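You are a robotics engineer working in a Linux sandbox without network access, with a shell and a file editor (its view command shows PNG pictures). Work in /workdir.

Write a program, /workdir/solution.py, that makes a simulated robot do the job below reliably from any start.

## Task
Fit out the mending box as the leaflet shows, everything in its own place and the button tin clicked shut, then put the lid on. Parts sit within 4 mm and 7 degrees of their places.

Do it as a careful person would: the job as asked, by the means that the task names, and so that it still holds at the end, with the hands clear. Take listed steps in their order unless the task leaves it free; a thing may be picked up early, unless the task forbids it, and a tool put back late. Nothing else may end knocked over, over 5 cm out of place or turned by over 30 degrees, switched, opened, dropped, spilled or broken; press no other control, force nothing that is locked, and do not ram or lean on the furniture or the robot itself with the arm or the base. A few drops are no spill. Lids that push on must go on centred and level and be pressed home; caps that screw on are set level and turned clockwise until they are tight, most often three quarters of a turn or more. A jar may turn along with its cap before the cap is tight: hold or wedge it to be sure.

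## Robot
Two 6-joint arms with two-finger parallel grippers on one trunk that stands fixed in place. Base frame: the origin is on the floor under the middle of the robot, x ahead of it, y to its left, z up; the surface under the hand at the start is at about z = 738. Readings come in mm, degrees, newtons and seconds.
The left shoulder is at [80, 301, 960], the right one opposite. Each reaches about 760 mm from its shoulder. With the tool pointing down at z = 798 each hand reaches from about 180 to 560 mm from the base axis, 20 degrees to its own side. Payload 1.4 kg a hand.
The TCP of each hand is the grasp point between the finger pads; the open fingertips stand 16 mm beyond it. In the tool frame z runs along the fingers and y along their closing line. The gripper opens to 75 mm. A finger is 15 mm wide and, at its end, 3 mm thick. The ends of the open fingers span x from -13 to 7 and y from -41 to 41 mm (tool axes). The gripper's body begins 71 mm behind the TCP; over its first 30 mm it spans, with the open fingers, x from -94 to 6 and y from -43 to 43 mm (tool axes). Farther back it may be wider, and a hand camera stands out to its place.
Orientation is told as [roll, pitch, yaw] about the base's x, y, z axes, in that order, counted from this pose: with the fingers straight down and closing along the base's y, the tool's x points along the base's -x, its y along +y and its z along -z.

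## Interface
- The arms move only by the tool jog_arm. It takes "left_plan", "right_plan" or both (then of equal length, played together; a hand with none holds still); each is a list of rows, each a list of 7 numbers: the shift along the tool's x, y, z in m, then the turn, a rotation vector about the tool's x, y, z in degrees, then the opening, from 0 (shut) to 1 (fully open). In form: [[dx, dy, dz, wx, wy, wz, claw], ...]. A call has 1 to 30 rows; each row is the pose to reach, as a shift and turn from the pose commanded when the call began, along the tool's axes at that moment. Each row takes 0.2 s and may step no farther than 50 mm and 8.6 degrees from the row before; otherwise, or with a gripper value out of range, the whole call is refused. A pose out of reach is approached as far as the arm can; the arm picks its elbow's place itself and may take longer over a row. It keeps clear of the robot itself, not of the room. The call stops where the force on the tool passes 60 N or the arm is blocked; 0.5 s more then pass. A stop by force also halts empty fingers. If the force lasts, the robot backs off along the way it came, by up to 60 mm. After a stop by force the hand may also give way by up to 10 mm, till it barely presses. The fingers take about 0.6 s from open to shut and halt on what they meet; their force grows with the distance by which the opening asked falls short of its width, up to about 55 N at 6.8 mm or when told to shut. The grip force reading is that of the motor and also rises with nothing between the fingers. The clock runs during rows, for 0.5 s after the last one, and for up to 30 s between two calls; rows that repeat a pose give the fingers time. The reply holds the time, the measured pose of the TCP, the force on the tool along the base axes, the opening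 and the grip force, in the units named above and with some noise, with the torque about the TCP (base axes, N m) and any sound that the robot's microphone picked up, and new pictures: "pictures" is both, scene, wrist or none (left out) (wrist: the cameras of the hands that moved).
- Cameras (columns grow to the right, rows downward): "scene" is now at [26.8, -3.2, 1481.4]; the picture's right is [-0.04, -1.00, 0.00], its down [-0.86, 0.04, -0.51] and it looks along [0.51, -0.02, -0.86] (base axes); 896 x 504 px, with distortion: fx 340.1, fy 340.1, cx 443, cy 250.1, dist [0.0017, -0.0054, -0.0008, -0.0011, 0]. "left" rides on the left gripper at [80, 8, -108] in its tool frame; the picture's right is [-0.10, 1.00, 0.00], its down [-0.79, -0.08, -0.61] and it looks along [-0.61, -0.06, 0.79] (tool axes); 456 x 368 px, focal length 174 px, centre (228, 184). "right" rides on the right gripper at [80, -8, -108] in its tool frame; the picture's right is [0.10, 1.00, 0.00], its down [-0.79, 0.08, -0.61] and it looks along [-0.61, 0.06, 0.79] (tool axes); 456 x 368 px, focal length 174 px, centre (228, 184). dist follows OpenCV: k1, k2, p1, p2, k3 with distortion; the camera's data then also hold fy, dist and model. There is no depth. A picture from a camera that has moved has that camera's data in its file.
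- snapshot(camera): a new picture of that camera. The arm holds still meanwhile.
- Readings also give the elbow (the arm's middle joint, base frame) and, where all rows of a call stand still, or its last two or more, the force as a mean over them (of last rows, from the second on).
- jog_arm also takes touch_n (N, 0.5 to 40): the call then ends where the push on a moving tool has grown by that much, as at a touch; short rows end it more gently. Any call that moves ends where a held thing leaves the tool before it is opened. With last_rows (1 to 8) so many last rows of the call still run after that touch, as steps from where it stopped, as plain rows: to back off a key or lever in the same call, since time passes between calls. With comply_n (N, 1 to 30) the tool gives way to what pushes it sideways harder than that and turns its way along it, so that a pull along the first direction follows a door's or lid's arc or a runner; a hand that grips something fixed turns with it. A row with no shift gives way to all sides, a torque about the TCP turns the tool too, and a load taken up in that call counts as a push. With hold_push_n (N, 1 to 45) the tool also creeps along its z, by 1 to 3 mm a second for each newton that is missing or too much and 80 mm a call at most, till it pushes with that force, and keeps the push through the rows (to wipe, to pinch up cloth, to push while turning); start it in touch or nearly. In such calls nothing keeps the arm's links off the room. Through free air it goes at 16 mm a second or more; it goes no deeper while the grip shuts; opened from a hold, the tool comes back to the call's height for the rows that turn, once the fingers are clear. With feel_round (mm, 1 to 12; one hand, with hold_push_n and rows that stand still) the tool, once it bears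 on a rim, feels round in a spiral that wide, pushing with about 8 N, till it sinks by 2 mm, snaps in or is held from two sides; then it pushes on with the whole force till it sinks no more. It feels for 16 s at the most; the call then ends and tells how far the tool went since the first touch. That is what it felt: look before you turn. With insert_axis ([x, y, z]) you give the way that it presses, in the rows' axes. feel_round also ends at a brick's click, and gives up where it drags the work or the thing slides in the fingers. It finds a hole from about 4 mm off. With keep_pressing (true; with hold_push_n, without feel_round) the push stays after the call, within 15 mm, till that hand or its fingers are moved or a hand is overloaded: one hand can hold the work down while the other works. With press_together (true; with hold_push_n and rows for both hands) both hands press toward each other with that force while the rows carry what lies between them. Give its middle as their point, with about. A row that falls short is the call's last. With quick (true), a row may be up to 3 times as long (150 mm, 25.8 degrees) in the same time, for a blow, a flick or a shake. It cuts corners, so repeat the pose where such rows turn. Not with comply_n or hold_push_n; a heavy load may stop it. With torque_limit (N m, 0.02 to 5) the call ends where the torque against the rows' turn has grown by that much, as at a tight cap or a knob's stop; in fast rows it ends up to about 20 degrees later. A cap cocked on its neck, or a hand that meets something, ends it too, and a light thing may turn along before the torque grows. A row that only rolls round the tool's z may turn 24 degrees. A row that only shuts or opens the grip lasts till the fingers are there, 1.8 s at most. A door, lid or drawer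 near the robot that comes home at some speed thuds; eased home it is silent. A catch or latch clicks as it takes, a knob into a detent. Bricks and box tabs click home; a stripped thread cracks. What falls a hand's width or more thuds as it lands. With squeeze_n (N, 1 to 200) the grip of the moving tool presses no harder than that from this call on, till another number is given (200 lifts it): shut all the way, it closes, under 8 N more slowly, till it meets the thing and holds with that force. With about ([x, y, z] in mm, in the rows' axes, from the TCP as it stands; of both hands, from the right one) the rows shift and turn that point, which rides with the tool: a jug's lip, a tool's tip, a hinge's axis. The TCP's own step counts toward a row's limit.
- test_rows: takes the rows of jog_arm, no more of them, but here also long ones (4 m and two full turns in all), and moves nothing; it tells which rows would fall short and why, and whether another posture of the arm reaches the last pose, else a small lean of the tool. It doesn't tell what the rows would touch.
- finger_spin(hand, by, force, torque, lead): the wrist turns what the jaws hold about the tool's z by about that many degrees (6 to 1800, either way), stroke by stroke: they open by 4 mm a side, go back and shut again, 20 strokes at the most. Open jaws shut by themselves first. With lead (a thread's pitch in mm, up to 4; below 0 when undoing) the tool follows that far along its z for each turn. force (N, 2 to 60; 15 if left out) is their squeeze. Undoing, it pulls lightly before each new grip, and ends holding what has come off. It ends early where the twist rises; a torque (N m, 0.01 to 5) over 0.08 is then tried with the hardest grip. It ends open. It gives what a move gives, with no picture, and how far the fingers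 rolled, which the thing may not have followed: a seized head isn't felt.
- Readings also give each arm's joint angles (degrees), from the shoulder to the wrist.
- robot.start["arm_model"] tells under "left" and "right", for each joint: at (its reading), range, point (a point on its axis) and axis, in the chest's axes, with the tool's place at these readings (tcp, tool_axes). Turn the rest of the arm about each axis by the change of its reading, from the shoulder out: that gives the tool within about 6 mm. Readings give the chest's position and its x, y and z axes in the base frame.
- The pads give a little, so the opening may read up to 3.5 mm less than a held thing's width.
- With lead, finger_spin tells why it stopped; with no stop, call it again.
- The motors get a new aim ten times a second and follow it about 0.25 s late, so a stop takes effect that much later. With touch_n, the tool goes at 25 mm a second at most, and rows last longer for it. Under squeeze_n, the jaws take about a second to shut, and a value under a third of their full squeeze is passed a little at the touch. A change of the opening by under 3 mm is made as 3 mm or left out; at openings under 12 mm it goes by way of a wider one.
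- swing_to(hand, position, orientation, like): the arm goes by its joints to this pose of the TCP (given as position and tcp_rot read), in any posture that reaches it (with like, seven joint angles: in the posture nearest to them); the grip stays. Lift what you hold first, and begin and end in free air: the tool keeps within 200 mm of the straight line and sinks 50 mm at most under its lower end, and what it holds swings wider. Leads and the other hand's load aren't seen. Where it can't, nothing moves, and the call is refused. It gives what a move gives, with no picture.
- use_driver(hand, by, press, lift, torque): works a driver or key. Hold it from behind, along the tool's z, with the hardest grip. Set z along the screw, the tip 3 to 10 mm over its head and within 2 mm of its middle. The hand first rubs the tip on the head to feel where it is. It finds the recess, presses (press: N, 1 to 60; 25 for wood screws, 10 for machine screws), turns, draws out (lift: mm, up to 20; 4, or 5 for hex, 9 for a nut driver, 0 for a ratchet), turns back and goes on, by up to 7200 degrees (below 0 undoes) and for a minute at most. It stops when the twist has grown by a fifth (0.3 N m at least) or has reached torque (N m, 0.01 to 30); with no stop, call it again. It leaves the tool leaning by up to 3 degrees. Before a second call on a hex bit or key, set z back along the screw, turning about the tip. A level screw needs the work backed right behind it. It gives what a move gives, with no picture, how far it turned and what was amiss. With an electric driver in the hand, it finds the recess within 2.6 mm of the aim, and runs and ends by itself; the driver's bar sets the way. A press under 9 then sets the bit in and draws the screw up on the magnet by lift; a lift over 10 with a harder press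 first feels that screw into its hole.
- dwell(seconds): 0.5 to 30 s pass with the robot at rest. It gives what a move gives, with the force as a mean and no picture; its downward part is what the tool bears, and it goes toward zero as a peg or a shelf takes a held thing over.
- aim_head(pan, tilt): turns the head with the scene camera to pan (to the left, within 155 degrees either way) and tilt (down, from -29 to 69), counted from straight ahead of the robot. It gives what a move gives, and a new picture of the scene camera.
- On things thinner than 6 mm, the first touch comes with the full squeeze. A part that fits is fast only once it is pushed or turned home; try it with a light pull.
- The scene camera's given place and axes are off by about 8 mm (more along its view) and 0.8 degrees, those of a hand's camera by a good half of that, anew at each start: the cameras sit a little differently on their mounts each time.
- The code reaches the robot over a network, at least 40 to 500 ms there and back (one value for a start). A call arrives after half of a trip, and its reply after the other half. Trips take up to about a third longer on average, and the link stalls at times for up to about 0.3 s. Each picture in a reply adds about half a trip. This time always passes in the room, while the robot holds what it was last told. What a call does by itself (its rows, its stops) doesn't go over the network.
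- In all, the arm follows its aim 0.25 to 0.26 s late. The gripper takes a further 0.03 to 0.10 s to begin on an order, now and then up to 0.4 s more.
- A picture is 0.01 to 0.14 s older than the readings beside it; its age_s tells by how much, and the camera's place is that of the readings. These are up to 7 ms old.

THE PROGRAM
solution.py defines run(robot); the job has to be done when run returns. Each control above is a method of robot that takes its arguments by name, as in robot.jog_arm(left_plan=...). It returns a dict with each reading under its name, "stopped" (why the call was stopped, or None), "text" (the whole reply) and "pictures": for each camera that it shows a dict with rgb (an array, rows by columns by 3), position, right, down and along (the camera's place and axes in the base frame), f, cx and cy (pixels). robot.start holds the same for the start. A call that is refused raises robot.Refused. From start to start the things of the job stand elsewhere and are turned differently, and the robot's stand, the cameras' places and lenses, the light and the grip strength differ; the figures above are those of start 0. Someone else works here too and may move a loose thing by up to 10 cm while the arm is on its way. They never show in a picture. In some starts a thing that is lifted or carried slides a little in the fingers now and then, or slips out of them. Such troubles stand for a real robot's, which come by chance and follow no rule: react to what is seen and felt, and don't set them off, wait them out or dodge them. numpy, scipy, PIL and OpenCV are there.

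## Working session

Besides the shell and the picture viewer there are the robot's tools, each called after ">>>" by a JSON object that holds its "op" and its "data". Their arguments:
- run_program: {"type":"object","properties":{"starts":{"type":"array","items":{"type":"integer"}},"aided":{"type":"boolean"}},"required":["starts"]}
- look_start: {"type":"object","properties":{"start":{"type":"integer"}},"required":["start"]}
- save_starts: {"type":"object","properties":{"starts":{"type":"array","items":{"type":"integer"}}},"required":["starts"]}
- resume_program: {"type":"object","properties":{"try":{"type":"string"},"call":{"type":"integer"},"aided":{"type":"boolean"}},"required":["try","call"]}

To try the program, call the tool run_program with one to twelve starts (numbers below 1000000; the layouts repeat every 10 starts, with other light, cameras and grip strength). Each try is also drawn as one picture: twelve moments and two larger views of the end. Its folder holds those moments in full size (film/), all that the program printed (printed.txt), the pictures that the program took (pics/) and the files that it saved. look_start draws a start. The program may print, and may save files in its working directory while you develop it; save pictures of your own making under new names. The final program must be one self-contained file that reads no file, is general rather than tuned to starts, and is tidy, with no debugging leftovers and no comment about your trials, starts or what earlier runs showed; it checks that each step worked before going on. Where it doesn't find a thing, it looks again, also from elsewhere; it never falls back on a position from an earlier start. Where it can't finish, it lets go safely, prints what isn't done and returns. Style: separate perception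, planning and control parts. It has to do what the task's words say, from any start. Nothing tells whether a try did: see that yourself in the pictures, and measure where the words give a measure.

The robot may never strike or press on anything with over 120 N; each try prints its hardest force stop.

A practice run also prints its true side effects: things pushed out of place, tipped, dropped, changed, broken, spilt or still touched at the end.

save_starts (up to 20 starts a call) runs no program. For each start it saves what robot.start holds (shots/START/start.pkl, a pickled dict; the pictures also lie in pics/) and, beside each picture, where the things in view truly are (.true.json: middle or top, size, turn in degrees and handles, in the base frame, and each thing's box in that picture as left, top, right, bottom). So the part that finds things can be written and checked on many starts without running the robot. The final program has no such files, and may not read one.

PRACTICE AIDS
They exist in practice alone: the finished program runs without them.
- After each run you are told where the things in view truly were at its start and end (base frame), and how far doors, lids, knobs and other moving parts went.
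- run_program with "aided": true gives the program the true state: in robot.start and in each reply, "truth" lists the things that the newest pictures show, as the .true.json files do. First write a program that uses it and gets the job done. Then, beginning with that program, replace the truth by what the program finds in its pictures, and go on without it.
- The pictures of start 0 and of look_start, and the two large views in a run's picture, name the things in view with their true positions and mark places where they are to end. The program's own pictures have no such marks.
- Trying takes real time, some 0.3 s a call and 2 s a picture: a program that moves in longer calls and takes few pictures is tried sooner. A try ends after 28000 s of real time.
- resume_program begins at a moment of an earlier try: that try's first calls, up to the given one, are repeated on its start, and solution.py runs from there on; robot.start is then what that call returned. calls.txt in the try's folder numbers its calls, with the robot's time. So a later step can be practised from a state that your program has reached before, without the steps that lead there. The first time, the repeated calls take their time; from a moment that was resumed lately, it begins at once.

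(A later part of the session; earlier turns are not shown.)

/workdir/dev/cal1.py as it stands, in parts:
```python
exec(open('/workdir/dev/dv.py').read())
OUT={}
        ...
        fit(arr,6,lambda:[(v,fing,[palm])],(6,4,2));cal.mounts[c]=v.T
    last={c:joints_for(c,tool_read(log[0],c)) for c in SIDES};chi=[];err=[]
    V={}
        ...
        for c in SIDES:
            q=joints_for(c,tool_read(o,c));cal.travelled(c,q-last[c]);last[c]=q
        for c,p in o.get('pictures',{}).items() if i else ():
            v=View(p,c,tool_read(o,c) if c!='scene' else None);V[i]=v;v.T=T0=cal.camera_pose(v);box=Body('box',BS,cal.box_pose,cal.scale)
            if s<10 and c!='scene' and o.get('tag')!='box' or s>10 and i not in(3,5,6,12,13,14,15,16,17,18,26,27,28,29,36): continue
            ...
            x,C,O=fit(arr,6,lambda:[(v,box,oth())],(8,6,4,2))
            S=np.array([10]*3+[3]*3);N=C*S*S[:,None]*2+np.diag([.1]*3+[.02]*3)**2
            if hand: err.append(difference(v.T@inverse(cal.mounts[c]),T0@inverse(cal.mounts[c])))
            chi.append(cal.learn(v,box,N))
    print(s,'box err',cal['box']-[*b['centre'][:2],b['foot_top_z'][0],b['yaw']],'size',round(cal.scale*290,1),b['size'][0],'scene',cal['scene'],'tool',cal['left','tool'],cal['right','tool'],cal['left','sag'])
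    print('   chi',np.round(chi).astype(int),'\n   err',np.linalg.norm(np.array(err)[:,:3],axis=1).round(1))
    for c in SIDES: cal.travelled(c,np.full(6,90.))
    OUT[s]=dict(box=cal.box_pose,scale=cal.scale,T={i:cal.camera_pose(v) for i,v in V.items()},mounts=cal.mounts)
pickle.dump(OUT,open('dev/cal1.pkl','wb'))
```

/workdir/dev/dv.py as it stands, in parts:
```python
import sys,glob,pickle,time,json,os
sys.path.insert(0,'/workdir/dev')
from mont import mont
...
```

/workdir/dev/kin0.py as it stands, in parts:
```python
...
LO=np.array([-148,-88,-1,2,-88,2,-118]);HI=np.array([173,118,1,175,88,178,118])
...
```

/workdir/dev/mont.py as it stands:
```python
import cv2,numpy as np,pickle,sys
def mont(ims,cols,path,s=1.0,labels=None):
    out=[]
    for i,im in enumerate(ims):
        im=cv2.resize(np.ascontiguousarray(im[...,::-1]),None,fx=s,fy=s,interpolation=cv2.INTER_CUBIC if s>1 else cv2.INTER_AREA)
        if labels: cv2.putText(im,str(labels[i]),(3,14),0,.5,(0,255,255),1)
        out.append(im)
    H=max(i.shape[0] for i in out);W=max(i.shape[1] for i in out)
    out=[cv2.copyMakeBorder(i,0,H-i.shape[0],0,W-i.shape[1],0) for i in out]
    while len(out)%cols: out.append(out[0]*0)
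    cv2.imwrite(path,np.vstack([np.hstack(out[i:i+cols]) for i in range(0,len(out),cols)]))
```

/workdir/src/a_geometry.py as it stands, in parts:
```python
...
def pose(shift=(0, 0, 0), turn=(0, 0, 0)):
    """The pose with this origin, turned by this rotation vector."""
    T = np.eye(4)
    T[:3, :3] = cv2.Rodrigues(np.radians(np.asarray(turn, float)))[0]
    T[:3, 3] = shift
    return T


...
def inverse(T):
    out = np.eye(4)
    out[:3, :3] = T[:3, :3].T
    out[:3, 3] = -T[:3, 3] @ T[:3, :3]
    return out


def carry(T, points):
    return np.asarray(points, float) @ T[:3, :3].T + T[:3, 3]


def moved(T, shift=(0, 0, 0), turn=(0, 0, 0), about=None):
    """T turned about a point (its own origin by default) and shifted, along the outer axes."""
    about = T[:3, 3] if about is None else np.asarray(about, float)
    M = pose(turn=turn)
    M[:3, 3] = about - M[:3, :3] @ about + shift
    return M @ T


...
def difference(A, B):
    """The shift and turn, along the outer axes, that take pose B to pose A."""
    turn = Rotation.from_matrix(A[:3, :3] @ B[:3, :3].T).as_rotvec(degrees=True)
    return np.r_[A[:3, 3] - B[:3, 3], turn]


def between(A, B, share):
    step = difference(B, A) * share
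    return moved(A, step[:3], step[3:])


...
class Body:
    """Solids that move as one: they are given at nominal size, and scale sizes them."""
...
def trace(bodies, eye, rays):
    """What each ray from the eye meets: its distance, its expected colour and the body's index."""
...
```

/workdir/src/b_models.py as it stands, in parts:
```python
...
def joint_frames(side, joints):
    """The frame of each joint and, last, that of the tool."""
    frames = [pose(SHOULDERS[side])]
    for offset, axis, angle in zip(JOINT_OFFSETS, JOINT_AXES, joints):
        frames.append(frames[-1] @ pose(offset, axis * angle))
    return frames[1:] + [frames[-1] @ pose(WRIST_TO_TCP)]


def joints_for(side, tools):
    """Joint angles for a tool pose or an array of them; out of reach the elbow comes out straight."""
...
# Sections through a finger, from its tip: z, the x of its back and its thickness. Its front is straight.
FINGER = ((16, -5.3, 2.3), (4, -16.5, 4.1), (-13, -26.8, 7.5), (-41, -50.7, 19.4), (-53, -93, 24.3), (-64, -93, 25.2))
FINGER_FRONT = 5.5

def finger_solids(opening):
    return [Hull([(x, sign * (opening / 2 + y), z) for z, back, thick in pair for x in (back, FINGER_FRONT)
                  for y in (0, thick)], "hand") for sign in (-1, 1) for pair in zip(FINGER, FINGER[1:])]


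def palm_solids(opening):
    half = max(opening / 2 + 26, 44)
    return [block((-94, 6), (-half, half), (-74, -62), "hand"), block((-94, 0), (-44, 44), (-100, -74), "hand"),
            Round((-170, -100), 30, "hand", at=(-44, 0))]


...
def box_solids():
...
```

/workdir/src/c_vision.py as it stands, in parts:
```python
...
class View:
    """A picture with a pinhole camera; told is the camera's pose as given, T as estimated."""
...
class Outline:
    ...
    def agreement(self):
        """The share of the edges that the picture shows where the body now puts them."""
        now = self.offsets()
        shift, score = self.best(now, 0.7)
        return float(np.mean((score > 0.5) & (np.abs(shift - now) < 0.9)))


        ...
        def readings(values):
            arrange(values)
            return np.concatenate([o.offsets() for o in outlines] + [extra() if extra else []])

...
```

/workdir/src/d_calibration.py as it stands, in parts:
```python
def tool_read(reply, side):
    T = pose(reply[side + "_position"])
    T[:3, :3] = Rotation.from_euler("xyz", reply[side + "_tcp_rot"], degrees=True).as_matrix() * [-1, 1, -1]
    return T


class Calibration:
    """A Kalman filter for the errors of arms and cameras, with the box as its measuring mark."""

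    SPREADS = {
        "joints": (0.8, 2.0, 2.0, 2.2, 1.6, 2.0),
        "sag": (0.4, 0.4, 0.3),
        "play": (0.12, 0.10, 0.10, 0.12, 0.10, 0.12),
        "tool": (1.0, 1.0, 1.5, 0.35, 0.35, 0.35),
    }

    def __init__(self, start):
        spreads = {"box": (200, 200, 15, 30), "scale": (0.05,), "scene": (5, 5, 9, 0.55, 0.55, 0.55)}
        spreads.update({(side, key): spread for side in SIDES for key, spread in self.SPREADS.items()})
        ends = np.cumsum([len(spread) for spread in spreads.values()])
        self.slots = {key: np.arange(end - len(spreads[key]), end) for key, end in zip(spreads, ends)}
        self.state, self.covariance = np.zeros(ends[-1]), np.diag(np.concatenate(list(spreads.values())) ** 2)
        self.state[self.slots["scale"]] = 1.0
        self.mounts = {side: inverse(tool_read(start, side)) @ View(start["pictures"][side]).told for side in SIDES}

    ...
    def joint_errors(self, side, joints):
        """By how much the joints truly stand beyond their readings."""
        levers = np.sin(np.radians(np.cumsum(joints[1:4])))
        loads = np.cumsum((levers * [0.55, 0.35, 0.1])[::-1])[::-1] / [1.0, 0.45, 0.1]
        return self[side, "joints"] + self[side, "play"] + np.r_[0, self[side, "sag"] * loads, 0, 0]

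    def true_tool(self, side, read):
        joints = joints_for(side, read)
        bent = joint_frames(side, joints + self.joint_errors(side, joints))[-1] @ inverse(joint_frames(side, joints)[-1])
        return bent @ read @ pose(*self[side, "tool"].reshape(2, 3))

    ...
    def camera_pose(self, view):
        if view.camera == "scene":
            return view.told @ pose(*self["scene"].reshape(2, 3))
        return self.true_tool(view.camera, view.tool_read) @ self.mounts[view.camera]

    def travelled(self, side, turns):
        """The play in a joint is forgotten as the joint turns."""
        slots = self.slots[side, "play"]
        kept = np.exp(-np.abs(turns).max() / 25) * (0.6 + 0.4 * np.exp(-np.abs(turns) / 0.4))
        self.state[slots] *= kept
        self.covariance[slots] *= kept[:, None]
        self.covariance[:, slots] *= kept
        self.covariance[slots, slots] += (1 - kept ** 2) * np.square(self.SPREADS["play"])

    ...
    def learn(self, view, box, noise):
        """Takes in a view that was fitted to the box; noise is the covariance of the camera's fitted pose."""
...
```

```bash
cd /workdir; python - <<'E'
p='/workdir/src/b_models.py';s=open(p).read()
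s=s.replace("FINGER = ((16, -5.3, 2.3), (4, -16.5, 4.1), (-13, -26.8, 7.5), (-41, -50.7, 19.4), (-53, -93, 24.3), (-64, -93, 25.2))\nFINGER_FRONT = 5.5","FINGER = ((15, -4.3, 2.3), (3, -15.5, 4.1), (-14, -25.8, 7.5), (-42, -49.7, 19.4), (-54, -92, 24.3), (-65, -92, 25.2))\nFINGER_FRONT = 6.5")
open(p,'w').write(s)
p='/workdir/src/d_calibration.py';s=open(p).read()
s=s.replace('''        "play": (0.12, 0.10, 0.10, 0.12, 0.10, 0.12),
''','''        "lag": (0.05,) * 6,
        "play": (0.04, 0.04, 0.04, 0.07, 0.07, 0.08),
''')
s=s.replace('''    def __init__(self, start):
''','''    USUAL_LAG = np.array([0.10, 0.06, 0.01, 0.04, 0.03, 0.06])

    def __init__(self, start):
''')
s=s.replace('''        self.mounts = {''','''        self.joints = {side: joints_for(side, tool_read(start, side)) for side in SIDES}
        self.sense = {side: np.zeros(6) for side in SIDES}
        self.mounts = {''')
s=s.replace('''        return self[side, "joints"] + self[side, "play"] + np.r_[0, self[side, "sag"] * loads, 0, 0]''','''        lag = (self.USUAL_LAG + self[side, "lag"]) * self.sense[side]
        return self[side, "joints"] + self[side, "play"] + np.r_[0, self[side, "sag"] * loads, 0, 0] - lag''')
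s=s.replace('''    def travelled(self, side, turns):
        """The play in a joint is forgotten as the joint turns."""
        slots = self.slots[side, "play"]
        kept = np.exp(-np.abs(turns).max() / 25) * (0.6 + 0.4 * np.exp(-np.abs(turns) / 0.4))''','''    def travelled(self, side, read):
        """Follows the arm: each joint lags against its last turn, and its other play is forgotten as it turns."""
        turns = joints_for(side, read) - self.joints[side]
        self.joints[side] = self.joints[side] + turns
        self.sense[side] = np.clip(self.sense[side] + turns / 0.12, -1, 1)
        slots = self.slots[side, "play"]
        kept = np.exp(-np.abs(turns).max() / 25) * (0.8 + 0.2 * np.exp(-np.abs(turns) / 0.3))''')
open(p,'w').write(s)
p='/workdir/dev/cal1.py';s=open(p).read()
s=s.replace("q=joints_for(c,tool_read(o,c));cal.travelled(c,q-last[c]);last[c]=q","[cal.travelled(c,between(last[c],tool_read(o,c),f)) for f in(.5,.8,.93,1)];last[c]=tool_read(o,c)").replace("joints_for(c,tool_read(log[0],c))","tool_read(log[0],c)")
s=s.replace("    for c in SIDES: cal.travelled(c,np.full(6,90.))\n","").replace("V[i]=v;v.T=T0=cal.camera_pose(v);","v.T=T0=cal.camera_pose(v);V[i]=(T0,cal.box_pose,cal.scale);")
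s=s.replace("chi.append(cal.learn(v,box,N))","chi.append(cal.learn(v,box,N));V[i]=(cal.camera_pose(v),cal.box_pose,cal.scale);OB[i]=(c,v.told,v.T,box.T,box.scale,N)").replace("    V={}","    V={};OB={}")
s=s.replace("T={i:cal.camera_pose(v) for i,v in V.items()}","T=V,OB=OB,b=b,reads=[{c:tool_read(o,c) for c in SIDES} for o in log[:46]],start=log[0]")
s=s.replace("print('   chi',np.round(chi).astype(int),'\\n   err',np.linalg.norm(np.array(err)[:,:3],axis=1).round(1))","print('   ',np.mean(chi),np.median(np.linalg.norm(np.array(err)[:,:3],axis=1)))").replace(",'scene',cal['scene'],'tool',cal['left','tool'],cal['right','tool'],cal['left','sag']",",end=''")
open(p,'w').write(s)
p='/workdir/dev/dv.py';s=open(p).read()
s=s.replace("sys.path.insert","os.environ['OMP_NUM_THREADS']=os.environ['OPENBLAS_NUM_THREADS']='1'\nsys.path.insert",1)
open(p,'w').write(s)
E
time python dev/cal1.py
cat > dev/cal2.py <<'E'
exec(open('/workdir/dev/dv.py').read())
OUT=pickle.load(open('dev/cal1.pkl','rb'))
class O: pass
def go(fix):
  ST=[];E=[];SZ=[];CH=[]
  for s in range(10):
    d=OUT[s];b=d['b'];cal=Calibration(d['start']);cal.mounts=d['mounts'];cal.state[:4]=[b['centre'][0],b['centre'][1],740,b['yaw']]
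    if fix: cal.state[2]=b['foot_top_z'][0];cal.state[4]=b['size'][0]/290;cal.covariance[:5,:5]=np.diag([.3,.3,.3,.3,.001])**2
    for i,r in enumerate(d['reads']):
        for c in SIDES if i else (): [cal.travelled(c,between(d['reads'][i-1][c],r[c],f)) for f in(.5,.8,.93,1)]
        if i in d['OB']:
            v=O();box=O();v.camera,v.told,v.T,box.T,box.scale,N=d['OB'][i];v.tool_read=r.get(v.camera)
            if v.camera!='scene': a=inverse(cal.box_pose)@cal.true_tool(v.camera,v.tool_read)
            CH.append(cal.learn(v,box,N))
            if v.camera!='scene': E.append(difference(inverse(cal.box_pose)@cal.true_tool(v.camera,v.tool_read),a))
    SZ.append([*(cal['box']-[*b['centre'][:2],b['foot_top_z'][0],b['yaw']]),cal.scale*290-b['size'][0]])
    for c in SIDES: ST.append({k:cal[c,k] for k in cal.SPREADS})
  print('box',np.mean(SZ,0),np.std(SZ,0),'chi',np.mean(CH),np.median(CH))
  print(np.median(np.linalg.norm(np.array(E)[:,:3],axis=1).reshape(10,-1),0))
  for k in cal.SPREADS: print(k,np.mean([x[k] for x in ST],0),np.std([x[k] for x in ST],0))
  return ST
go(0);ST=go(1)
print(np.array([np.r_[x['joints'],x['sag'],x['lag']] for x in ST]))
E
python dev/cal2.py
```

```text
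0 box err [-3.59  2.84 -3.13  0.47] size 275.6 278.0    5.072010520171283 1.2417308348991516
1 box err [ 6.17 -3.72 -9.98 -0.61] size 290.8 289.0    5.760979630139191 1.1957744891993562
2 box err [  4.54   7.34 -16.72   0.43] size 273.3 270.0    35.24625495984655 2.895495422902792
3 box err [-1.32 -0.43 -4.37 -0.69] size 291.3 293.0    5.176324953981684 0.9485263088434033
4 box err [-13.24  12.21  -4.31   2.36] size 301.3 304.0    5.789559242931146 1.1914641604798994
5 box err [ 6.33  9.75 -5.34  1.23] size 299.4 298.0    4.996105860440955 1.152732136401926
6 box err [ 1.27  5.13 -3.84  0.88] size 276.2 277.0    3.401500027500477 0.9489685148282978
7 box err [  8.03 -10.18  -9.53  -0.91] size 276.4 275.0    7.098502449837059 1.1013019868980032
8 box err [-0.1  -3.51 -4.41 -0.27] size 274.9 276.0    4.980693329428131 0.8083038214289733
9 box err [ 1.61 -3.81 -5.21 -0.24] size 308.6 308.0    4.175637156285344 0.9932627333127795
33 box err [-0.39  2.61 -3.7  -0.19] size 292.8 293.0    11.394263818003111 2.2386675692059472
box [ 0.97  1.56 -6.7   0.27 -0.02] [5.91 6.73 4.03 0.97 1.91] chi 8.19622016824383 3.9702491679876823
[10.68  2.69  2.48  2.22  0.81  2.27  1.33  0.61  1.17  0.74  0.44  0.45  0.41  0.29  6.44  2.89  1.29  2.55  0.79  1.34  1.25  0.51  0.91  0.56  0.53  0.47  0.37  0.26]
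joints [ 0.3   0.72 -0.15 -0.5   0.05  0.22] [0.98 0.7  1.17 2.04 1.37 1.68]
sag [0.18 0.2  0.24] [0.23 0.12 0.1 ]
lag [ 0.01  0.    0.01  0.   -0.01 -0.  ] [0.03 0.02 0.02 0.02 0.03 0.03]
play [ 0. -0. -0. -0.  0. -0.] [0. 0. 0. 0. 0. 0.]
tool [ 0.82  0.08 -0.9   0.02 -0.09  0.01] [0.75 0.37 1.   0.14 0.23 0.07]
box [ 0.05  0.07 -0.11  0.04 -0.09] [0.57 0.48 0.09 0.28 0.39] chi 10.830973795161752 5.173623904678712
[3.55 2.52 2.35 2.47 1.12 2.3  1.4  0.48 0.98 0.73 0.45 0.43 0.41 0.36 4.   1.95 1.73 2.68 0.79 1.74 2.42 0.58 1.03 0.6  0.43 0.5  0.35 0.37]
joints [ 0.12 -0.12 -0.28  0.25  0.07  0.27] [0.63 1.89 2.29 2.26 1.36 1.74]
sag [0.42 0.19 0.2 ] [0.59 0.24 0.1 ]
lag [ 0.01 -0.    0.01  0.01 -0.   -0.  ] [0.03 0.02 0.03 0.02 0.03 0.03]
play [ 0. -0. -0.  0.  0. -0.] [0. 0. 0. 0. 0. 0.]
tool [ 0.65  0.03 -1.46  0.   -0.08  0.01] [0.6  0.38 1.55 0.16 0.31 0.07]
[[ 0.92  1.28 -1.76  1.68  1.05 -0.83  0.04  0.04  0.36  0.05  0.03  0.04  0.03 -0.    0.05]
 [-0.7   0.32 -0.97  0.99 -1.28 -0.28  0.53  0.31  0.26  0.03 -0.01 -0.02 -0.   -0.    0.01]
 [ 0.54 -1.91  1.89 -1.78  2.46  2.49  0.63  0.46  0.12 -0.01  0.    0.03  0.01 -0.01 -0.01]
 [ 0.85 -0.34 -0.16 -0.28  2.26  0.14  0.47  0.13  0.18  0.01  0.01  0.04  0.02 -0.02 -0.06]
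 [ 0.39  0.4  -0.54  0.52  0.51  2.46  0.17 -0.15  0.01  0.02 -0.04 -0.04  0.01 -0.02  0.04]
 [ 0.38 -3.73  5.55 -4.99 -2.35  0.38  0.57  0.33  0.12 -0.08 -0.07 -0.01 -0.01 -0.09 -0.01]
 [-0.41  0.62 -0.75  0.66 -1.58  1.64  0.23 -0.18  0.18  0.03  0.02  0.04  0.05 -0.01 -0.01]
 [-1.56  1.83 -1.72  2.21 -1.95 -1.18 -0.06 -0.02  0.06  0.02  0.02  0.03  0.02 -0.01  0.01]
 [ 0.55  3.53 -4.18  4.82 -0.8   1.91 -1.3   0.1   0.22  0.08  0.01 -0.04  0.    0.01 -0.05]
 [ 0.34 -0.45  0.2  -0.51  0.56 -1.39  0.36  0.33  0.17  0.03  0.    0.   -0.    0.06 -0.03]
 [ 0.35  2.04 -4.24  3.52 -1.29 -0.49  0.75  0.29  0.29 -0.   -0.   -0.05  0.    0.05  0.01]
 [ 0.04 -3.02  2.21 -2.55 -0.11  3.81  1.7   0.64  0.34 -0.03 -0.    0.03 -0.03  0.01  0.04]
 [ 0.98  1.21 -1.4   1.76  1.11  1.54  0.07  0.03  0.14 -0.    0.02  0.02  0.01  0.02 -0.02]
 [-0.07 -1.23  0.71 -0.95  0.14  1.33  1.04  0.46  0.21 -0.    0.02  0.02 -0.01 -0.01 -0.03]
 [-0.89 -3.97  3.51 -3.6  -1.36 -2.11  1.35  0.68  0.04 -0.03  0.    0.04  0.06  0.01 -0.01]
 [ 0.25  0.87 -1.95  1.81  1.66  1.26  0.2  -0.06  0.2   0.   -0.01  0.    0.02  0.01 -0.02]
 [ 0.44 -0.33 -0.05  0.08  0.43 -0.47  0.69  0.2   0.31  0.05  0.    0.02 -0.01 -0.02  0.04]
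 [-0.44  1.13 -1.02  1.37  0.82  0.38  0.   -0.07  0.2   0.03  0.01  0.03  0.04  0.01  0.05]
 [ 0.24 -1.26  0.85 -0.76 -0.11 -2.24  0.61  0.16  0.27  0.02 -0.03 -0.   -0.01  0.02 -0.02]
 [ 0.33  0.59 -1.73  0.91  1.23 -2.92  0.28  0.14  0.3   0.03 -0.03 -0.03 -0.   -0.05 -0.03]]
real	2m10.891s
user	2m17.118s
sys	0m1.852s
```

```bash
cd /workdir; cat > dev/cal3.py <<'E'
exec(open('/workdir/dev/dv.py').read())
OUT=pickle.load(open('dev/cal1.pkl','rb'));BS=box_solids()
class V2(View):
    k=0
    def project(s,P):
        l=(P-s.eye)@s.T[:3,:3];u=l[...,:2]/np.maximum(l[...,2:],1e-3);return u*(1+s.k*(u**2).sum(-1,keepdims=True).clip(0,3))*s.f+s.centre
for s in (0,1,2,4,7):
    log=pickle.load(open(f'runs/004_start{s}/log.pkl','rb'));d=OUT[s]
    for side in SIDES:
        R=[]
        for i,(c,told,T,bT,bs,N) in [kv for kv in d['OB'].items() if kv[1][0]==side][:8]:
            v=V2(log[i]['pictures'][c]);c0=v.centre.copy();box=Body('box',BS,bT,bs);hand=Body('hand',finger_solids(75)+palm_solids(75),T@inverse(d['mounts'][c]))
            def arr(x): v.T=moved(T,x[:3]*10,x[3:6]*3);v.f=174.2+x[6]*5;v.centre=c0+x[7:9]*5;v.k=x[9]*.03
            x,C,O=fit(arr,10,lambda:[(v,box,[hand])],(4,2,2));R.append([*(x[6:9]*5),x[9]*3,O[0].agreement()])
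        print(s,side,np.median(R,0),np.std(R,0))
E
python dev/cal3.py
```

```text
0 left [ 0.11 -0.12  0.8  -0.19  0.73] [0.74 0.45 0.39 0.37 0.05]
0 right [ 0.27  0.17  0.75 -0.23  0.81] [0.9  0.43 0.64 0.3  0.04]
1 left [ 0.6  -0.24  0.38  0.06  0.75] [0.48 0.44 0.56 0.16 0.04]
1 right [ 0.2   0.06  1.12 -0.01  0.81] [0.76 0.57 1.17 0.72 0.04]
2 left [ 0.15 -0.29 -0.99  0.05  0.74] [0.68 0.62 1.16 0.39 0.05]
2 right [ 0.23  0.01  0.15 -0.05  0.8 ] [0.62 0.35 0.8  0.41 0.03]
4 left [-0.08 -0.25 -0.76  0.02  0.65] [0.56 0.27 0.48 0.16 0.05]
4 right [ 0.23  0.19  0.2  -0.08  0.76] [0.53 0.27 1.01 0.34 0.02]
7 left [ 0.38 -0.09 -0.24  0.07  0.75] [0.38 0.4  0.59 0.23 0.03]
7 right [-0.43 -0.07  1.06 -0.14  0.78] [0.55 0.79 1.52 0.4  0.02]
```

```bash
cd /workdir; cat > dev/cal4.py <<'E'
exec(open('/workdir/dev/dv.py').read())
from scipy.optimize import minimize
OUT=pickle.load(open('dev/cal1.pkl','rb'))
MASS=[(1,1.3,(0,0,132)),(2,.9,(-54,0,122)),(3,.46,(0,0,55)),(4,.35,(0,0,0)),(5,.6,(10,0,70))]
names=[f'off{j}' for j in range(6)]+[f'sag{j}' for j in range(6)]+[f'lag{j}' for j in range(6)]+[f'gain{j}' for j in range(6)]+[f'gsign{j}' for j in range(6)]+[f'tool{j}' for j in range(6)]+[f'link{j}{a}' for j in range(6) for a in 'xyzuvw']
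def model(side,q,b,p):
    F=joint_frames(side,q);t=np.zeros(6)
    for k,m,c in MASS:
        for j in range(k+1): t[j]+=np.cross(carry(F[k],c)-F[j][:3,3],[0,0,-9.81e-3*m])@F[j][:3,:3]@JOINT_AXES[j]
    qq=q+p[:6]+p[6:12]*t-p[12:18]*b+p[18:24]*(q-[0,45,70,40,0,0])/57+p[24:30]*np.tanh(t/.03)
    T=pose(SHOULDERS[side]);L=p[36:].reshape(6,6)
    for o,a,x,l in zip(JOINT_OFFSETS,JOINT_AXES,qq,L): T=T@pose(o+l[:3],l[3:]*(1-a))@pose(turn=a*x)
    return T@pose(WRIST_TO_TCP)@pose(p[30:33],p[33:36])
D=[]
for s in range(10):
  d=OUT[s];b=d['b'];cal=Calibration(d['start']);rows={c:[] for c in SIDES}
  for i,r in enumerate(d['reads']):
    for c in SIDES if i else (): [cal.travelled(c,between(d['reads'][i-1][c],r[c],f)) for f in(.5,.8,.93,1)]
    if i in d['OB'] and d['OB'][i][0]!='scene':
        c,told,T,bT,bs,N=d['OB'][i];q=joints_for(c,r[c]);sn=cal.sense[c].copy();M=d['mounts'][c]
        def res(p):
            seen=inverse(bT)@T;seen[:3,3]*=(b['size'][0]+p[-1])/290/bs
            return difference(pose(np.r_[b['centre'][:2],b['foot_top_z'][0]]+p[-5:-2],(0,0,b['yaw']+p[-2]))@seen,model(c,q,sn,p[:-5])@M)
        rows[c].append((res,N))
  for c in SIDES:
    if (s,c)==(2,'right'): continue
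    n=len(names)+5;p=np.zeros(n);f=lambda p:np.concatenate([r(p) for r,_ in rows[c]])
    for it in range(2):
        r0=f(p);J=np.array([f(p+1e-4*e)-r0 for e in np.eye(n)[:6]]).T/1e-4;w=np.tile([1,1,1,4,4,4],len(rows[c]));p[:6]-=np.linalg.lstsq(J*w[:,None],r0*w,rcond=None)[0]
    r0=f(p);J=np.array([f(p+1e-4*e)-r0 for e in np.eye(n)]).T/1e-4
    from scipy.linalg import block_diag
    D.append((J@p-r0,J,block_diag(*[N for _,N in rows[c]])))
pickle.dump((names,D),open('dev/cal4.pkl','wb'))
E
time python dev/cal4.py
cat > dev/cal5.py <<'E'
exec(open('/workdir/dev/dv.py').read())
names,D=pickle.load(open('dev/cal4.pkl','rb'));n=len(names)
sg=np.r_[[1.5]*6,[.1,.1,.1,.3,.3,.3],[.05]*6,[.3]*6,[.1]*6,1,1,1,.3,.3,.3,np.tile([1,1,1,.3,.3,.3],6),[.3]*5];mu=np.zeros(n+5);sj=np.full(6,.05);a=1
for it in range(150):
    M=[];V=[];E=[];LL=0;A=[]
    for y,J,N in D:
        m=len(y)//6;Jq=np.zeros((len(y),6*m))
        for k in range(m): Jq[6*k:6*k+6,6*k:6*k+6]=J[6*k:6*k+6,:6]
        JJ=np.c_[J,Jq];P=np.r_[sg,np.tile(sj,m)]**2;S=(JJ*P)@JJ.T+a*N;Si=np.linalg.inv(S);r=y-J@mu
        x=P*(JJ.T@Si@r);v=P-P**2*np.einsum('ij,ij->j',JJ,Si@JJ);M.append(x[:n+5]+mu);V.append(v[:n+5]);E.append((x[n+5:]**2+v[n+5:]).reshape(-1,6));LL+=r@Si@r+np.linalg.slogdet(S)[1]
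        A.append((r@Si@N@Si@r,np.trace(Si@N)))
    M=np.array(M);mu[6:18]=M.mean(0)[6:18];mu[24:36]=M.mean(0)[24:36]
    sg[:n]=np.sqrt(((M-mu)**2).mean(0)/np.maximum(1-np.mean(V,0)/sg**2,1e-3))[:n]+1e-4;sj=np.sqrt(np.vstack(E).mean(0));A=np.sum(A,0);a*=A[0]/A[1]
print(LL,a,sj)
for k in range(0,n,6): print(names[k],mu[k:k+6],sg[k:k+6])
E
time python dev/cal5.py
```

```text
real	0m16.882s
user	0m16.814s
sys	0m0.048s
Traceback (most recent call last):
  File "/workdir/dev/cal5.py", line 9, in <module>
    JJ=np.c_[J,Jq];P=np.r_[sg,np.tile(sj,m)]**2;S=(JJ*P)@JJ.T+a*N;Si=np.linalg.inv(S);r=y-J@mu
                                                                     ~~~~~~~~~~~~~^^^
numpy.linalg.LinAlgError: Singular matrix

real	0m0.343s
user	0m0.311s
sys	0m0.032s
```

```bash
cd /workdir; python - <<'E'
import pickle,numpy as np
names,D=pickle.load(open('dev/cal4.pkl','rb'))
for y,J,N in D[:4]: print(abs(y).max(),abs(J).max(),np.linalg.eigvalsh(N)[[0,-1]])
E
sed -i 's/sg\[:n\]=np.sqrt(((M-mu)\*\*2).mean(0)\/np.maximum(1-np.mean(V,0)\/sg\*\*2,1e-3))\[:n\]+1e-4/sg[:n]=np.sqrt(((M-mu)**2).mean(0)+np.mean(V,0))[:n]/; s/range(150)/range(600)/; s/a\*=A\[0\]\/A\[1\]/a*=(A[0]\/A[1])**.3/' dev/cal5.py; time python dev/cal5.py
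```

```text
5.391767391467044 71.89346547761488 [1.71038379e-03 6.35005578e+00]
331.2397077407283 43.361433754398604 [1.46841464e-03 3.54526192e+00]
8.049325685095011 76.89391374924526 [1.58883862e-03 3.39384424e+00]
452.8857291132731 63.28144606868591 [1.49914749e-03 3.69131417e+00]
nan nan [nan nan nan nan nan nan]
off0 [0. 0. 0. 0. 0. 0.] [nan nan nan nan nan nan]
sag0 [nan nan nan nan nan nan] [nan nan nan nan nan nan]
lag0 [nan nan nan nan nan nan] [nan nan nan nan nan nan]
gain0 [0. 0. 0. 0. 0. 0.] [nan nan nan nan nan nan]
gsign0 [nan nan nan nan nan nan] [nan nan nan nan nan nan]
tool0 [nan nan nan nan nan nan] [nan nan nan nan nan nan]
link0x [0. 0. 0. 0. 0. 0.] [nan nan nan nan nan nan]
link1x [0. 0. 0. 0. 0. 0.] [nan nan nan nan nan nan]
link2x [0. 0. 0. 0. 0. 0.] [nan nan nan nan nan nan]
link3x [0. 0. 0. 0. 0. 0.] [nan nan nan nan nan nan]
link4x [0. 0. 0. 0. 0. 0.] [nan nan nan nan nan nan]
link5x [0. 0. 0. 0. 0. 0.] [nan nan nan nan nan nan]/workdir/dev/cal5.py:13: RuntimeWarning: invalid value encountered in sqrt
  sg[:n]=np.sqrt(((M-mu)**2).mean(0)+np.mean(V,0))[:n];sj=np.sqrt(np.vstack(E).mean(0));A=np.sum(A,0);a*=(A[0]/A[1])**.3
/workdir/dev/cal5.py:13: RuntimeWarning: invalid value encountered in scalar power
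  sg[:n]=np.sqrt(((M-mu)**2).mean(0)+np.mean(V,0))[:n];sj=np.sqrt(np.vstack(E).mean(0));A=np.sum(A,0);a*=(A[0]/A[1])**.3
numpy/linalg/_linalg.py:2374: RuntimeWarning: invalid value encountered in slogdet
  sign, logdet = _umath_linalg.slogdet(a, signature=signature)

real	0m3.959s
user	0m3.938s
sys	0m0.020s
```

```bash
cd /workdir; sed -i 's/def res(p):/def res(p,bT=bT,T=T,bs=bs,c=c,q=q,sn=sn,M=M):/' dev/cal4.py; python dev/cal4.py; python dev/cal5.py
```

```text
-2414.047447193309 0.15708973487407352 [0.07 0.05 0.02 0.05 0.01 0.06]
off0 [0. 0. 0. 0. 0. 0.] [0.44 0.06 0.13 1.6  1.35 1.76]
sag0 [ 0.    0.04  0.07  0.23 -0.95  0.04] [0.1  0.   0.01 0.01 0.43 0.27]
lag0 [0.1  0.06 0.02 0.03 0.03 0.05] [0.   0.   0.   0.   0.   0.02]
gain0 [0. 0. 0. 0. 0. 0.] [0.02 0.01 0.01 0.01 9.59 0.12]
gsign0 [ 0.    0.18 -0.39  0.03  0.02 -0.05] [0.1  0.05 0.08 0.   0.02 0.02]
tool0 [ 0.53  0.19 -0.95  0.01 -0.1   0.22] [0.03 0.1  0.8  0.12 0.2  0.15]
link0x [0. 0. 0. 0. 0. 0.] [6.98 1.43 3.23 0.28 0.47 0.3 ]
link1x [0. 0. 0. 0. 0. 0.] [0.19 0.47 3.23 0.53 0.3  0.1 ]
link2x [0. 0. 0. 0. 0. 0.] [1.13 0.47 0.48 0.14 0.3  0.2 ]
link3x [0. 0. 0. 0. 0. 0.] [1.21 0.47 0.69 0.09 0.3  0.32]
link4x [0. 0. 0. 0. 0. 0.] [0.07 0.47 0.36 0.3  0.07 0.13]
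link5x [0. 0. 0. 0. 0. 0.] [0.07 1.28 0.93 0.3  0.06 0.3 ]
```

```bash
cd /workdir; cat >> dev/cal5.py <<'E'
print(M[:,[0,1,2,3,4,5,22,36,37,38,39,40,45]].round(1))
q=np.array([20,40,70,30,25,60.]);print(joints_for('left',joint_frames('left',q)[-1]))
OUT=pickle.load(open('dev/cal1.pkl','rb'));print(np.array([joints_for('left',r['left']) for r in OUT[0]['reads'][23:32]]))
for s in (0,4): print(OUT[s]['start']['arm_model']['left'])
E
python dev/cal5.py | tail -33 | cut -c1-1100
```

```text
link4x [0. 0. 0. 0. 0. 0.] [0.07 0.47 0.36 0.3  0.07 0.13]
link5x [0. 0. 0. 0. 0. 0.] [0.07 1.28 0.93 0.3  0.06 0.3 ]
[[  0.5  -0.   -0.1   0.9   1.1  -1.4 -13.5   3.7   0.8   1.8   0.1   0.3  -0.1]
 [ -0.5   0.   -0.    0.3  -1.5  -0.2  -8.8   1.1  -0.5   2.5  -0.4  -0.2   0. ]
 [  0.9  -0.   -0.   -1.9   2.7   2.8  -4.7  -8.4   0.7   3.1   0.3  -0.    0.4]
 [  0.5  -0.   -0.1  -1.    1.4  -0.3  -6.3  -3.1   0.2   2.5  -0.3  -0.2  -0.7]
 [  0.3   0.    0.   -0.1   1.2   2.5  -0.4   1.   -1.3   3.8   0.2   0.2   0.7]
 [ -0.3  -0.    0.    0.1  -0.6   1.4   3.9   0.1  -2.    2.5   0.2   0.    0.7]
 [ -0.7   0.   -0.    2.   -2.7  -1.1  -3.3   7.2  -1.1   0.3  -0.3  -0.3  -0.5]
 [ -0.5   0.    0.1   3.8  -0.6   1.3  -5.3  16.8  -0.3  -0.5   0.1  -0.5   0.2]
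 [ -0.1  -0.    0.   -0.8  -0.2  -1.5  -9.3  -3.4   0.6   2.   -0.3  -0.5  -0.3]
 [ -0.    0.   -0.1   1.9  -0.9  -1.1 -11.8   5.4  -0.   -1.7   0.4  -0.6   0.1]
 [ -0.4  -0.   -0.   -2.5  -0.5   3.1  -5.5 -11.6  -1.1   2.4   0.   -0.   -0.5]
 [  0.3   0.    0.    1.6   1.6   0.8   4.9   4.8   0.7   0.7   0.1  -0.5  -0. ]
 [ -0.2   0.    0.   -0.8  -0.5   1.2  -8.7  -4.4  -0.5   1.   -0.2  -0.5  -0.3]
 [ -0.1   0.    0.   -3.   -0.7  -1.6   1.3 -14.9   0.7   1.    0.1  -0.9   0.2]
 [  0.2  -0.   -0.    0.1   1.4   1.1  -6.    0.4   0.5   4.1  -0.2   0.2  -0.7]
 [  0.1   0.    0.    0.    1.7  -1.2  -7.6  -0.2   1.    1.6   0.2  -0.4   0.7]
 [ -0.1  -0.    0.    0.9   0.1   0.8 -13.5   4.1  -0.1   1.6  -0.2   0.   -0.6]
 [  0.2   0.    0.   -0.6   0.2  -2.5   4.2  -1.9   0.2   0.6   0.1  -0.8  -0.1]
 [  0.3  -0.    0.   -0.2   0.9  -3.2  -8.8   2.    0.5   1.6  -0.1  -0.4  -0.6]]
[20. 40. 70. 30. 25. 60.]
[[ 82.32  16.46  80.81  82.52   0.1    0.62]
 [ -0.13   3.22 108.42  68.36   0.    -0.23]
 [-24.52  44.41  61.74  73.45  -0.1   -0.22]
 [-19.5   59.38  50.24  70.2    0.08 -66.5 ]
 [-27.17  59.1   48.68  62.25   0.1  -28.61]
 [-32.16  61.67  42.49  51.04  -0.37  -0.15]
 [-37.41  67.95  32.59  74.5   -0.2   37.79]
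 [-26.81  59.33  50.67  70.17   0.14  76.89]
 [-23.57  37.58  86.43  31.19   0.34   0.3 ]]
{'at': [-2.27, 3.06, 0.01, 98.19, 78.72, 89.74, -2.57], 'range': [[-148.0, 173.0], [-88.0, 118.0], [0.0, 0.0], [2.0, 175.0], [-88.0, 88.0], [2.0, 178.0], [-118.0, 118.0]], 'point': [[60.0, 300.0, -40.9], [80.0, 300.8, 0.0], [80.0, 300.8, 0.0], [94.1, 301.3, 263.6], [345.9, 311.3, 274.6], [385.4, 312.9, 200.7], [345.9, 311.2, 165.3]], 'axis': [[0.0, 0.0, -1.0], [-0.0396, 0.9992, 0.0], [0.0, 0.0, 0.0], [-0.0396, 0.9992, 0.0], [-0.0396, 0.9992, 0.0], [0.9992, 0.0396, 0.0004], [-0.0005, 0.0046, 1.0]], 'slides': [False, False, False, False, False, False, False], 'tcp': [302.0, 310.8, 34.3], 'tool_axes': [[-1.0, 0.0052, -0.0006], [0.0052, 1.0, -0.0046], [0.0005, -0.0046, -1.0]]}
{'at': [-59.53, 2.85, 0.01, 91.12, 85.75, 90.52, -59.49], 'range': [[-148.0, 173.0], [-88.0, 118.0], [0.0, 0.0], [2.0, 175.0], [-88.0, 88.0], [2.0, 178.0], [-118.0, 118.0]], 'point': [[60.0, 300.0, -40.9], [70.2, 317.2, 0.0], [70.2, 317.2, 0.0], [76.8, 328.5, 263.7], [202.9, 542.8, 306.6], [223.1, 577.1, 232.8], [202.8, 543.4, 197.3]], 'axis': [[0.0, 0.0, -1.0], [-0.8619, 0.5071, 0.0], [0.0, 0.0, 0.0], [-0.8619, 0.5071, 0.0], [-0.8619, 0.5071, 0.0], [0.5071, 0.8619, 0.0049], [0.0054, -0.0089, 0.9999]], 'slides': [False, False, False, False, False, False, False], 'tcp': [158.1, 544.5, 66.5], 'tool_axes': [[-1.0, -0.0006, 0.0054], [-0.0006, 1.0, 0.0089], [-0.0054, 0.0089, -0.9999]]}
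```

```bash
cd /workdir; cat > dev/cal6.py <<'E'
exec(open('/workdir/dev/dv.py').read())
names,D=pickle.load(open('dev/cal4.pkl','rb'));n=len(names)
def ev(tag,sg,em=True):
  sg=np.array(sg,float)+1e-5;mu=np.zeros(n+5);sj=np.full(6,.05);a=.3
  for it in range(60):
    M=[];E=[];LL=0;A=[];LO=[]
    for y,J,N in D:
        m=len(y)//6;Jq=np.zeros((len(y),6*m))
        for k in range(m): Jq[6*k:6*k+6,6*k:6*k+6]=J[6*k:6*k+6,:6]
        JJ=np.c_[J,Jq];P=np.r_[sg,np.tile(sj,m)]**2;S=(JJ*P)@JJ.T+a*N;Si=np.linalg.inv(S);r=y-J@mu
        x=P*(JJ.T@Si@r);v=P-P**2*np.einsum('ij,ij->j',JJ,Si@JJ);M.append(x[:n+5]+mu);E.append((x[n+5:]**2+v[n+5:]).reshape(-1,6));LL+=r@Si@r+np.linalg.slogdet(S)[1]
        A.append((r@Si@N@Si@r,np.trace(Si@N)))
        if it==59:
          for k in range(8):
            s=slice(6*k,6*k+6);e=np.linalg.solve(Si[s,s],(Si@r)[s]);LO.append(np.linalg.solve(J[s,30:36],e))
    M=np.array(M);mu[6:18]=M.mean(0)[6:18];mu[30:36]=M.mean(0)[30:36]
    sj=np.sqrt(np.vstack(E).mean(0));A=np.sum(A,0);a*=(A[0]/A[1])**.3
  print(tag,round(LL),round(a,2),sj,'loo',np.std(LO,0),'box',M[:,-5:].std(0),'sag',mu[7:11],mu[30:36])
base=lambda off,l0,l,box,gain=0:np.r_[off,[0,.03,.03,.1,.5,0],[.02]*6,[gain]*6,[0]*6,.6,.5,1,.3,.3,.3,l0,np.tile(l,5),box]
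for box in([.4,.4,.4,.3,.3],[100,100,100,10,10]):
  ev('joints',base([.7,2,2,2,1.5,2],[0]*6,[0]*6,box))
  ev('j+base',base([.7,2,2,2,1.5,2],[7,3,4,.3,.3,0],[0]*6,box))
  ev('j+links',base([.7,2,2,2,1.5,2],[1,1,1,.2,.2,.2],[1,1,1,.2,.2,.2],box))
  ev('j+base+links',base([.7,2,2,2,1.5,2],[7,3,4,.3,.3,0],[1,1,1,.2,.2,.2],box))
  ev('sj+base',base([.5,.4,.4,2,1.5,2],[7,3,4,.3,.3,0],[0]*6,box))
  ev('sj+base+links',base([.5,.4,.4,2,1.5,2],[7,3,4,.3,.3,0],[1,1,1,.2,.2,.2],box))
  ev('sj+base+links+gain',base([.5,.4,.4,2,1.5,2],[7,3,4,.3,.3,0],[1,1,1,.2,.2,.2],box,.3))
E
python dev/cal6.py
```

```text
joints -970 0.52 [0.1  0.03 0.09 0.06 0.07 0.09] loo [1.54 1.09 0.69 0.19 0.2  0.18] box [0.91 0.48 0.2  0.4  0.25] sag [0.06 0.11 0.15 0.87] [ 0.5   0.18 -1.71  0.02 -0.03  0.21]
j+base -2071 0.17 [0.08 0.05 0.03 0.05 0.02 0.08] loo [0.83 0.78 0.57 0.14 0.17 0.17] box [0.02 0.03 0.02 0.14 0.13] sag [0.03 0.09 0.21 1.46] [ 0.56  0.16 -1.42  0.02 -0.03  0.19]
j+links -1840 0.18 [0.09 0.05 0.03 0.05 0.02 0.07] loo [0.97 0.86 0.59 0.14 0.18 0.18] box [0.34 0.11 0.05 0.33 0.17] sag [0.05 0.05 0.23 1.65] [ 0.46  0.15 -2.05  0.02 -0.01  0.2 ]
j+base+links -2095 0.15 [0.08 0.04 0.03 0.05 0.02 0.07] loo [0.86 0.8  0.57 0.13 0.18 0.18] box [0.02 0.03 0.02 0.13 0.08] sag [0.04 0.06 0.24 1.88] [ 0.57  0.14 -1.58  0.02 -0.    0.19]
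sj+base -2135 0.18 [0.08 0.05 0.03 0.05 0.02 0.08] loo [0.8  0.78 0.59 0.14 0.17 0.17] box [0.02 0.03 0.02 0.16 0.14] sag [0.04 0.01 0.28 1.28] [ 0.55  0.17 -1.43  0.02 -0.04  0.19]
sj+base+links -2167 0.15 [0.08 0.04 0.03 0.05 0.02 0.07] loo [0.84 0.8  0.57 0.13 0.17 0.18] box [0.02 0.03 0.02 0.14 0.08] sag [0.04 0.01 0.29 1.86] [ 0.56  0.15 -1.63  0.02 -0.    0.19]
sj+base+links+gain -2173 0.15 [0.08 0.04 0.03 0.05 0.02 0.05] loo [0.8  0.82 0.56 0.14 0.18 0.16] box [0.02 0.03 0.02 0.13 0.08] sag [0.04 0.01 0.33 0.97] [ 0.73  0.16 -1.33  0.02 -0.04  0.19]
joints -1446 0.19 [0.09 0.05 0.03 0.05 0.05 0.1 ] loo [0.79 0.89 0.57 0.15 0.18 0.18] box [7.34 4.05 3.05 0.5  0.92] sag [0.05 0.15 0.19 1.23] [ 0.84  0.13 -1.24  0.02 -0.04  0.18]
j+base -1621 0.16 [0.08 0.05 0.03 0.05 0.03 0.08] loo [0.81 0.8  0.58 0.14 0.17 0.17] box [7.32 4.06 2.97 0.48 0.94] sag [0.02 0.11 0.21 1.38] [ 0.54  0.14 -1.27  0.02 -0.04  0.19]
j+links -1623 0.15 [0.08 0.04 0.03 0.05 0.02 0.07] loo [0.84 0.84 0.57 0.14 0.18 0.18] box [6.93 3.9  3.56 0.48 0.87] sag [0.03 0.08 0.24 1.93] [ 0.54  0.14 -1.42  0.02 -0.    0.19]
j+base+links -1653 0.14 [0.08 0.04 0.03 0.05 0.02 0.08] loo [0.84 0.82 0.58 0.13 0.18 0.18] box [6.91 3.88 3.56 0.48 0.87] sag [0.02 0.07 0.24 1.85] [ 0.49  0.13 -1.39  0.02 -0.01  0.19]
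sj+base -1672 0.17 [0.08 0.05 0.03 0.05 0.03 0.08] loo [0.79 0.8  0.59 0.14 0.17 0.17] box [7.22 4.11 2.76 0.5  0.91] sag [0.04 0.01 0.29 1.31] [ 0.62  0.15 -1.26  0.02 -0.04  0.19]
sj+base+links -1712 0.14 [0.08 0.04 0.03 0.05 0.02 0.07] loo [0.82 0.81 0.57 0.13 0.17 0.18] box [6.86 3.9  3.26 0.49 0.83] sag [0.04 0.02 0.29 1.87] [ 0.55  0.13 -1.36  0.02 -0.    0.19]
sj+base+links+gain -1732 0.14 [0.07 0.04 0.03 0.05 0.02 0.06] loo [0.79 0.84 0.56 0.14 0.18 0.16] box [6.98 3.85 3.57 0.48 0.91] sag [0.05 0.03 0.37 1.07] [ 0.75  0.14 -0.96  0.02 -0.03  0.19]
```

```bash
cd /workdir; cat > src/d_calibration.py <<'E'


def tool_read(reply, side):
    T = pose(reply[side + "_position"])
    T[:3, :3] = Rotation.from_euler("xyz", reply[side + "_tcp_rot"], degrees=True).as_matrix() * [-1, 1, -1]
    return T


class Calibration:
    """A Kalman filter for the errors of arms and cameras, with the box as its measuring mark."""

    ARM_SPREADS = {
        "base": (2.5, 2.5, 3.0, 0.3, 0.3, 0.01),
        "joints": (0.6, 0.4, 0.4, 2.2, 1.8, 2.2),
        "sag": (0.3, 0.15, 0.08),
        "play": (0.08, 0.05, 0.04, 0.06, 0.04, 0.08),
        "tool": (0.8, 0.5, 1.3, 0.3, 0.3, 0.3),
    }
    USUAL_SAG = np.array([0.4, 0.1, 0.22])
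    LAG = np.array([0.10, 0.06, 0.02, 0.03, 0.03, 0.05])
    TRUE_POSTURE = np.array([0.0, 35.0, 70.0, 75.0, 0.0, 0.0])

    def __init__(self, start):
        spreads = {"box": (200, 200, 15, 30), "scale": (0.05,), "scene": (5, 5, 9, 0.6, 0.6, 0.6)}
        spreads.update({(side, key): spread for side in SIDES for key, spread in self.ARM_SPREADS.items()})
        ends = np.cumsum([len(spread) for spread in spreads.values()])
        self.slots = {key: np.arange(end - len(spreads[key]), end) for key, end in zip(spreads, ends)}
        self.state, self.covariance = np.zeros(ends[-1]), np.diag(np.concatenate(list(spreads.values())) ** 2)
        self.state[self.slots["scale"]] = 1.0
        self.joints = {side: joints_for(side, tool_read(start, side)) for side in SIDES}
        self.sense = {side: np.zeros(6) for side in SIDES}
        self.mounts = {side: inverse(tool_read(start, side)) @ View(start["pictures"][side]).told for side in SIDES}

    def __getitem__(self, key):
        return self.state[self.slots[key]]

    @property
    def box_pose(self):
        return pose(self["box"][:3], UP * self["box"][3])

    @property
    def scale(self):
        return self["scale"][0]

    def joint_errors(self, side, joints):
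        """By how much the joints truly stand beyond their readings."""
        levers = np.sin(np.radians(np.cumsum(joints[1:4])))
        loads = np.cumsum((levers * [0.55, 0.35, 0.1])[::-1])[::-1] / [1.0, 0.45, 0.1]
        sag = np.r_[0, (self.USUAL_SAG + self[side, "sag"]) * loads, 0, 0]
        return self[side, "joints"] + self[side, "play"] + sag - self.LAG * self.sense[side]

    def base_error(self, side):
        """The arm's misplacement as a whole; straight ahead the joints' errors hardly shift the TCP."""
        read, true = (joint_frames(side, self.TRUE_POSTURE + error)[-1][:3, 3] for error in (0, self[side, "joints"]))
        return moved(np.eye(4), self[side, "base"][:3] + read - true, self[side, "base"][3:], read)

    def true_tool(self, side, read):
        joints = joints_for(side, read)
        bent = joint_frames(side, joints + self.joint_errors(side, joints))[-1] @ inverse(joint_frames(side, joints)[-1])
        return self.base_error(side) @ bent @ read @ pose(*self[side, "tool"].reshape(2, 3))

    def reading_for(self, side, tool):
        """The reading at which the tool truly has this pose."""
        joints = joints_for(side, inverse(self.base_error(side)) @ tool @ inverse(pose(*self[side, "tool"].reshape(2, 3))))
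        return joint_frames(side, joints - self.joint_errors(side, joints - self[side, "joints"]))[-1]

    def camera_pose(self, view):
        if view.camera == "scene":
            return view.told @ pose(*self["scene"].reshape(2, 3))
        return self.true_tool(view.camera, view.tool_read) @ self.mounts[view.camera]

    def travelled(self, side, read):
        """Follows the arm: each joint lags against its last turn, and its other play is forgotten as it turns."""
        turns = joints_for(side, read) - self.joints[side]
        self.joints[side] = self.joints[side] + turns
        self.sense[side] = np.clip(self.sense[side] + turns / 0.12, -1, 1)
        slots = self.slots[side, "play"]
        kept = np.exp(-np.abs(turns).max() / 25) * (0.8 + 0.2 * np.exp(-np.abs(turns) / 0.3))
        self.state[slots] *= kept
        self.covariance[slots] *= kept[:, None]
        self.covariance[:, slots] *= kept
        self.covariance[slots, slots] += (1 - kept ** 2) * np.square(self.ARM_SPREADS["play"])

    def box_may_have_moved(self, distance):
        slots = self.slots["box"]
        self.covariance[slots, slots] += np.square([distance, distance, 0, distance / 2.5])

    def learn(self, view, box, noise):
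        """Takes in a view that was fitted to the box; noise is the covariance of the camera's fitted pose."""
        seen = inverse(box.T) @ view.T

        def misfit(state):
            self.state = state
            scaled = seen.copy()
            scaled[:3, 3] *= self.scale / box.scale
            return difference(self.box_pose @ scaled, self.camera_pose(view))

        before = state = self.state.copy()
        for _ in range(2):
            base = misfit(state)
            J = np.array([misfit(state + 1e-4 * e) - base for e in np.eye(len(state))]).T / 1e-4
            news = J @ (state - before) - base
            weight = np.linalg.inv(J @ self.covariance @ J.T + noise)
            gain = self.covariance @ J.T @ weight
            state = before + gain @ news
        self.state, self.covariance = state, self.covariance - gain @ J @ self.covariance
        return news @ weight @ news
E
sed -i 's/N=C\*S\*S\[:,None\]\*2+np.diag(\[.1\]\*3+\[.02\]\*3)\*\*2/N=C*S*S[:,None]*.6+np.diag([.05]*3+[.01]*3)**2/' dev/cal1.py; python dev/cal1.py;sed -i '$d' dev/cal2.py; python dev/cal2.py | head -8
```

```text
0 box err [-2.48 -0.21 -3.38  0.06] size 276.5 278.0    6.0785604916895934 1.1752997837687995
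1 box err [-0.1  -0.34 -5.58 -0.45] size 289.0 289.0    4.307046553039107 0.8226491716929767
2 box err [ 0.01 -2.76 -3.22 -0.72] size 270.6 270.0    24.549707373339842 1.3928944202661184
3 box err [ 1.01  1.01 -3.84 -0.34] size 292.6 293.0    5.425803155002209 0.8461001233863579
4 box err [-0.    1.67 -4.77  0.34] size 303.8 304.0    3.811233306060146 0.7459863464214675
5 box err [-0.56  0.67 -3.17  0.07] size 297.9 298.0    5.248589559766363 1.0087295489104215
6 box err [ 0.77 -0.66 -3.66  0.17] size 276.4 277.0    3.573256686955462 0.6853372519335234
7 box err [-0.09 -0.37 -5.13  0.24] size 274.6 275.0    5.885066396124182 0.8948520647192832
8 box err [-0.28 -0.69 -3.74  0.2 ] size 275.5 276.0    6.675909714348402 1.0593059363220416
9 box err [-0.44 -0.68 -4.22 -0.05] size 308.4 308.0    3.95152559735049 0.945346584198576
33 box err [ 1.49  1.31 -5.08 -0.27] size 293.0 293.0    13.571548163231597 1.953675438114661Traceback (most recent call last):
  File "/workdir/dev/cal2.py", line 22, in <module>
    go(0);ST=go(1)
    ~~^^^
  File "/workdir/dev/cal2.py", line 17, in go
    for c in SIDES: ST.append({k:cal[c,k] for k in cal.SPREADS})
                                                   ^^^^^^^^^^^
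AttributeError: 'Calibration' object has no attribute 'SPREADS'
```

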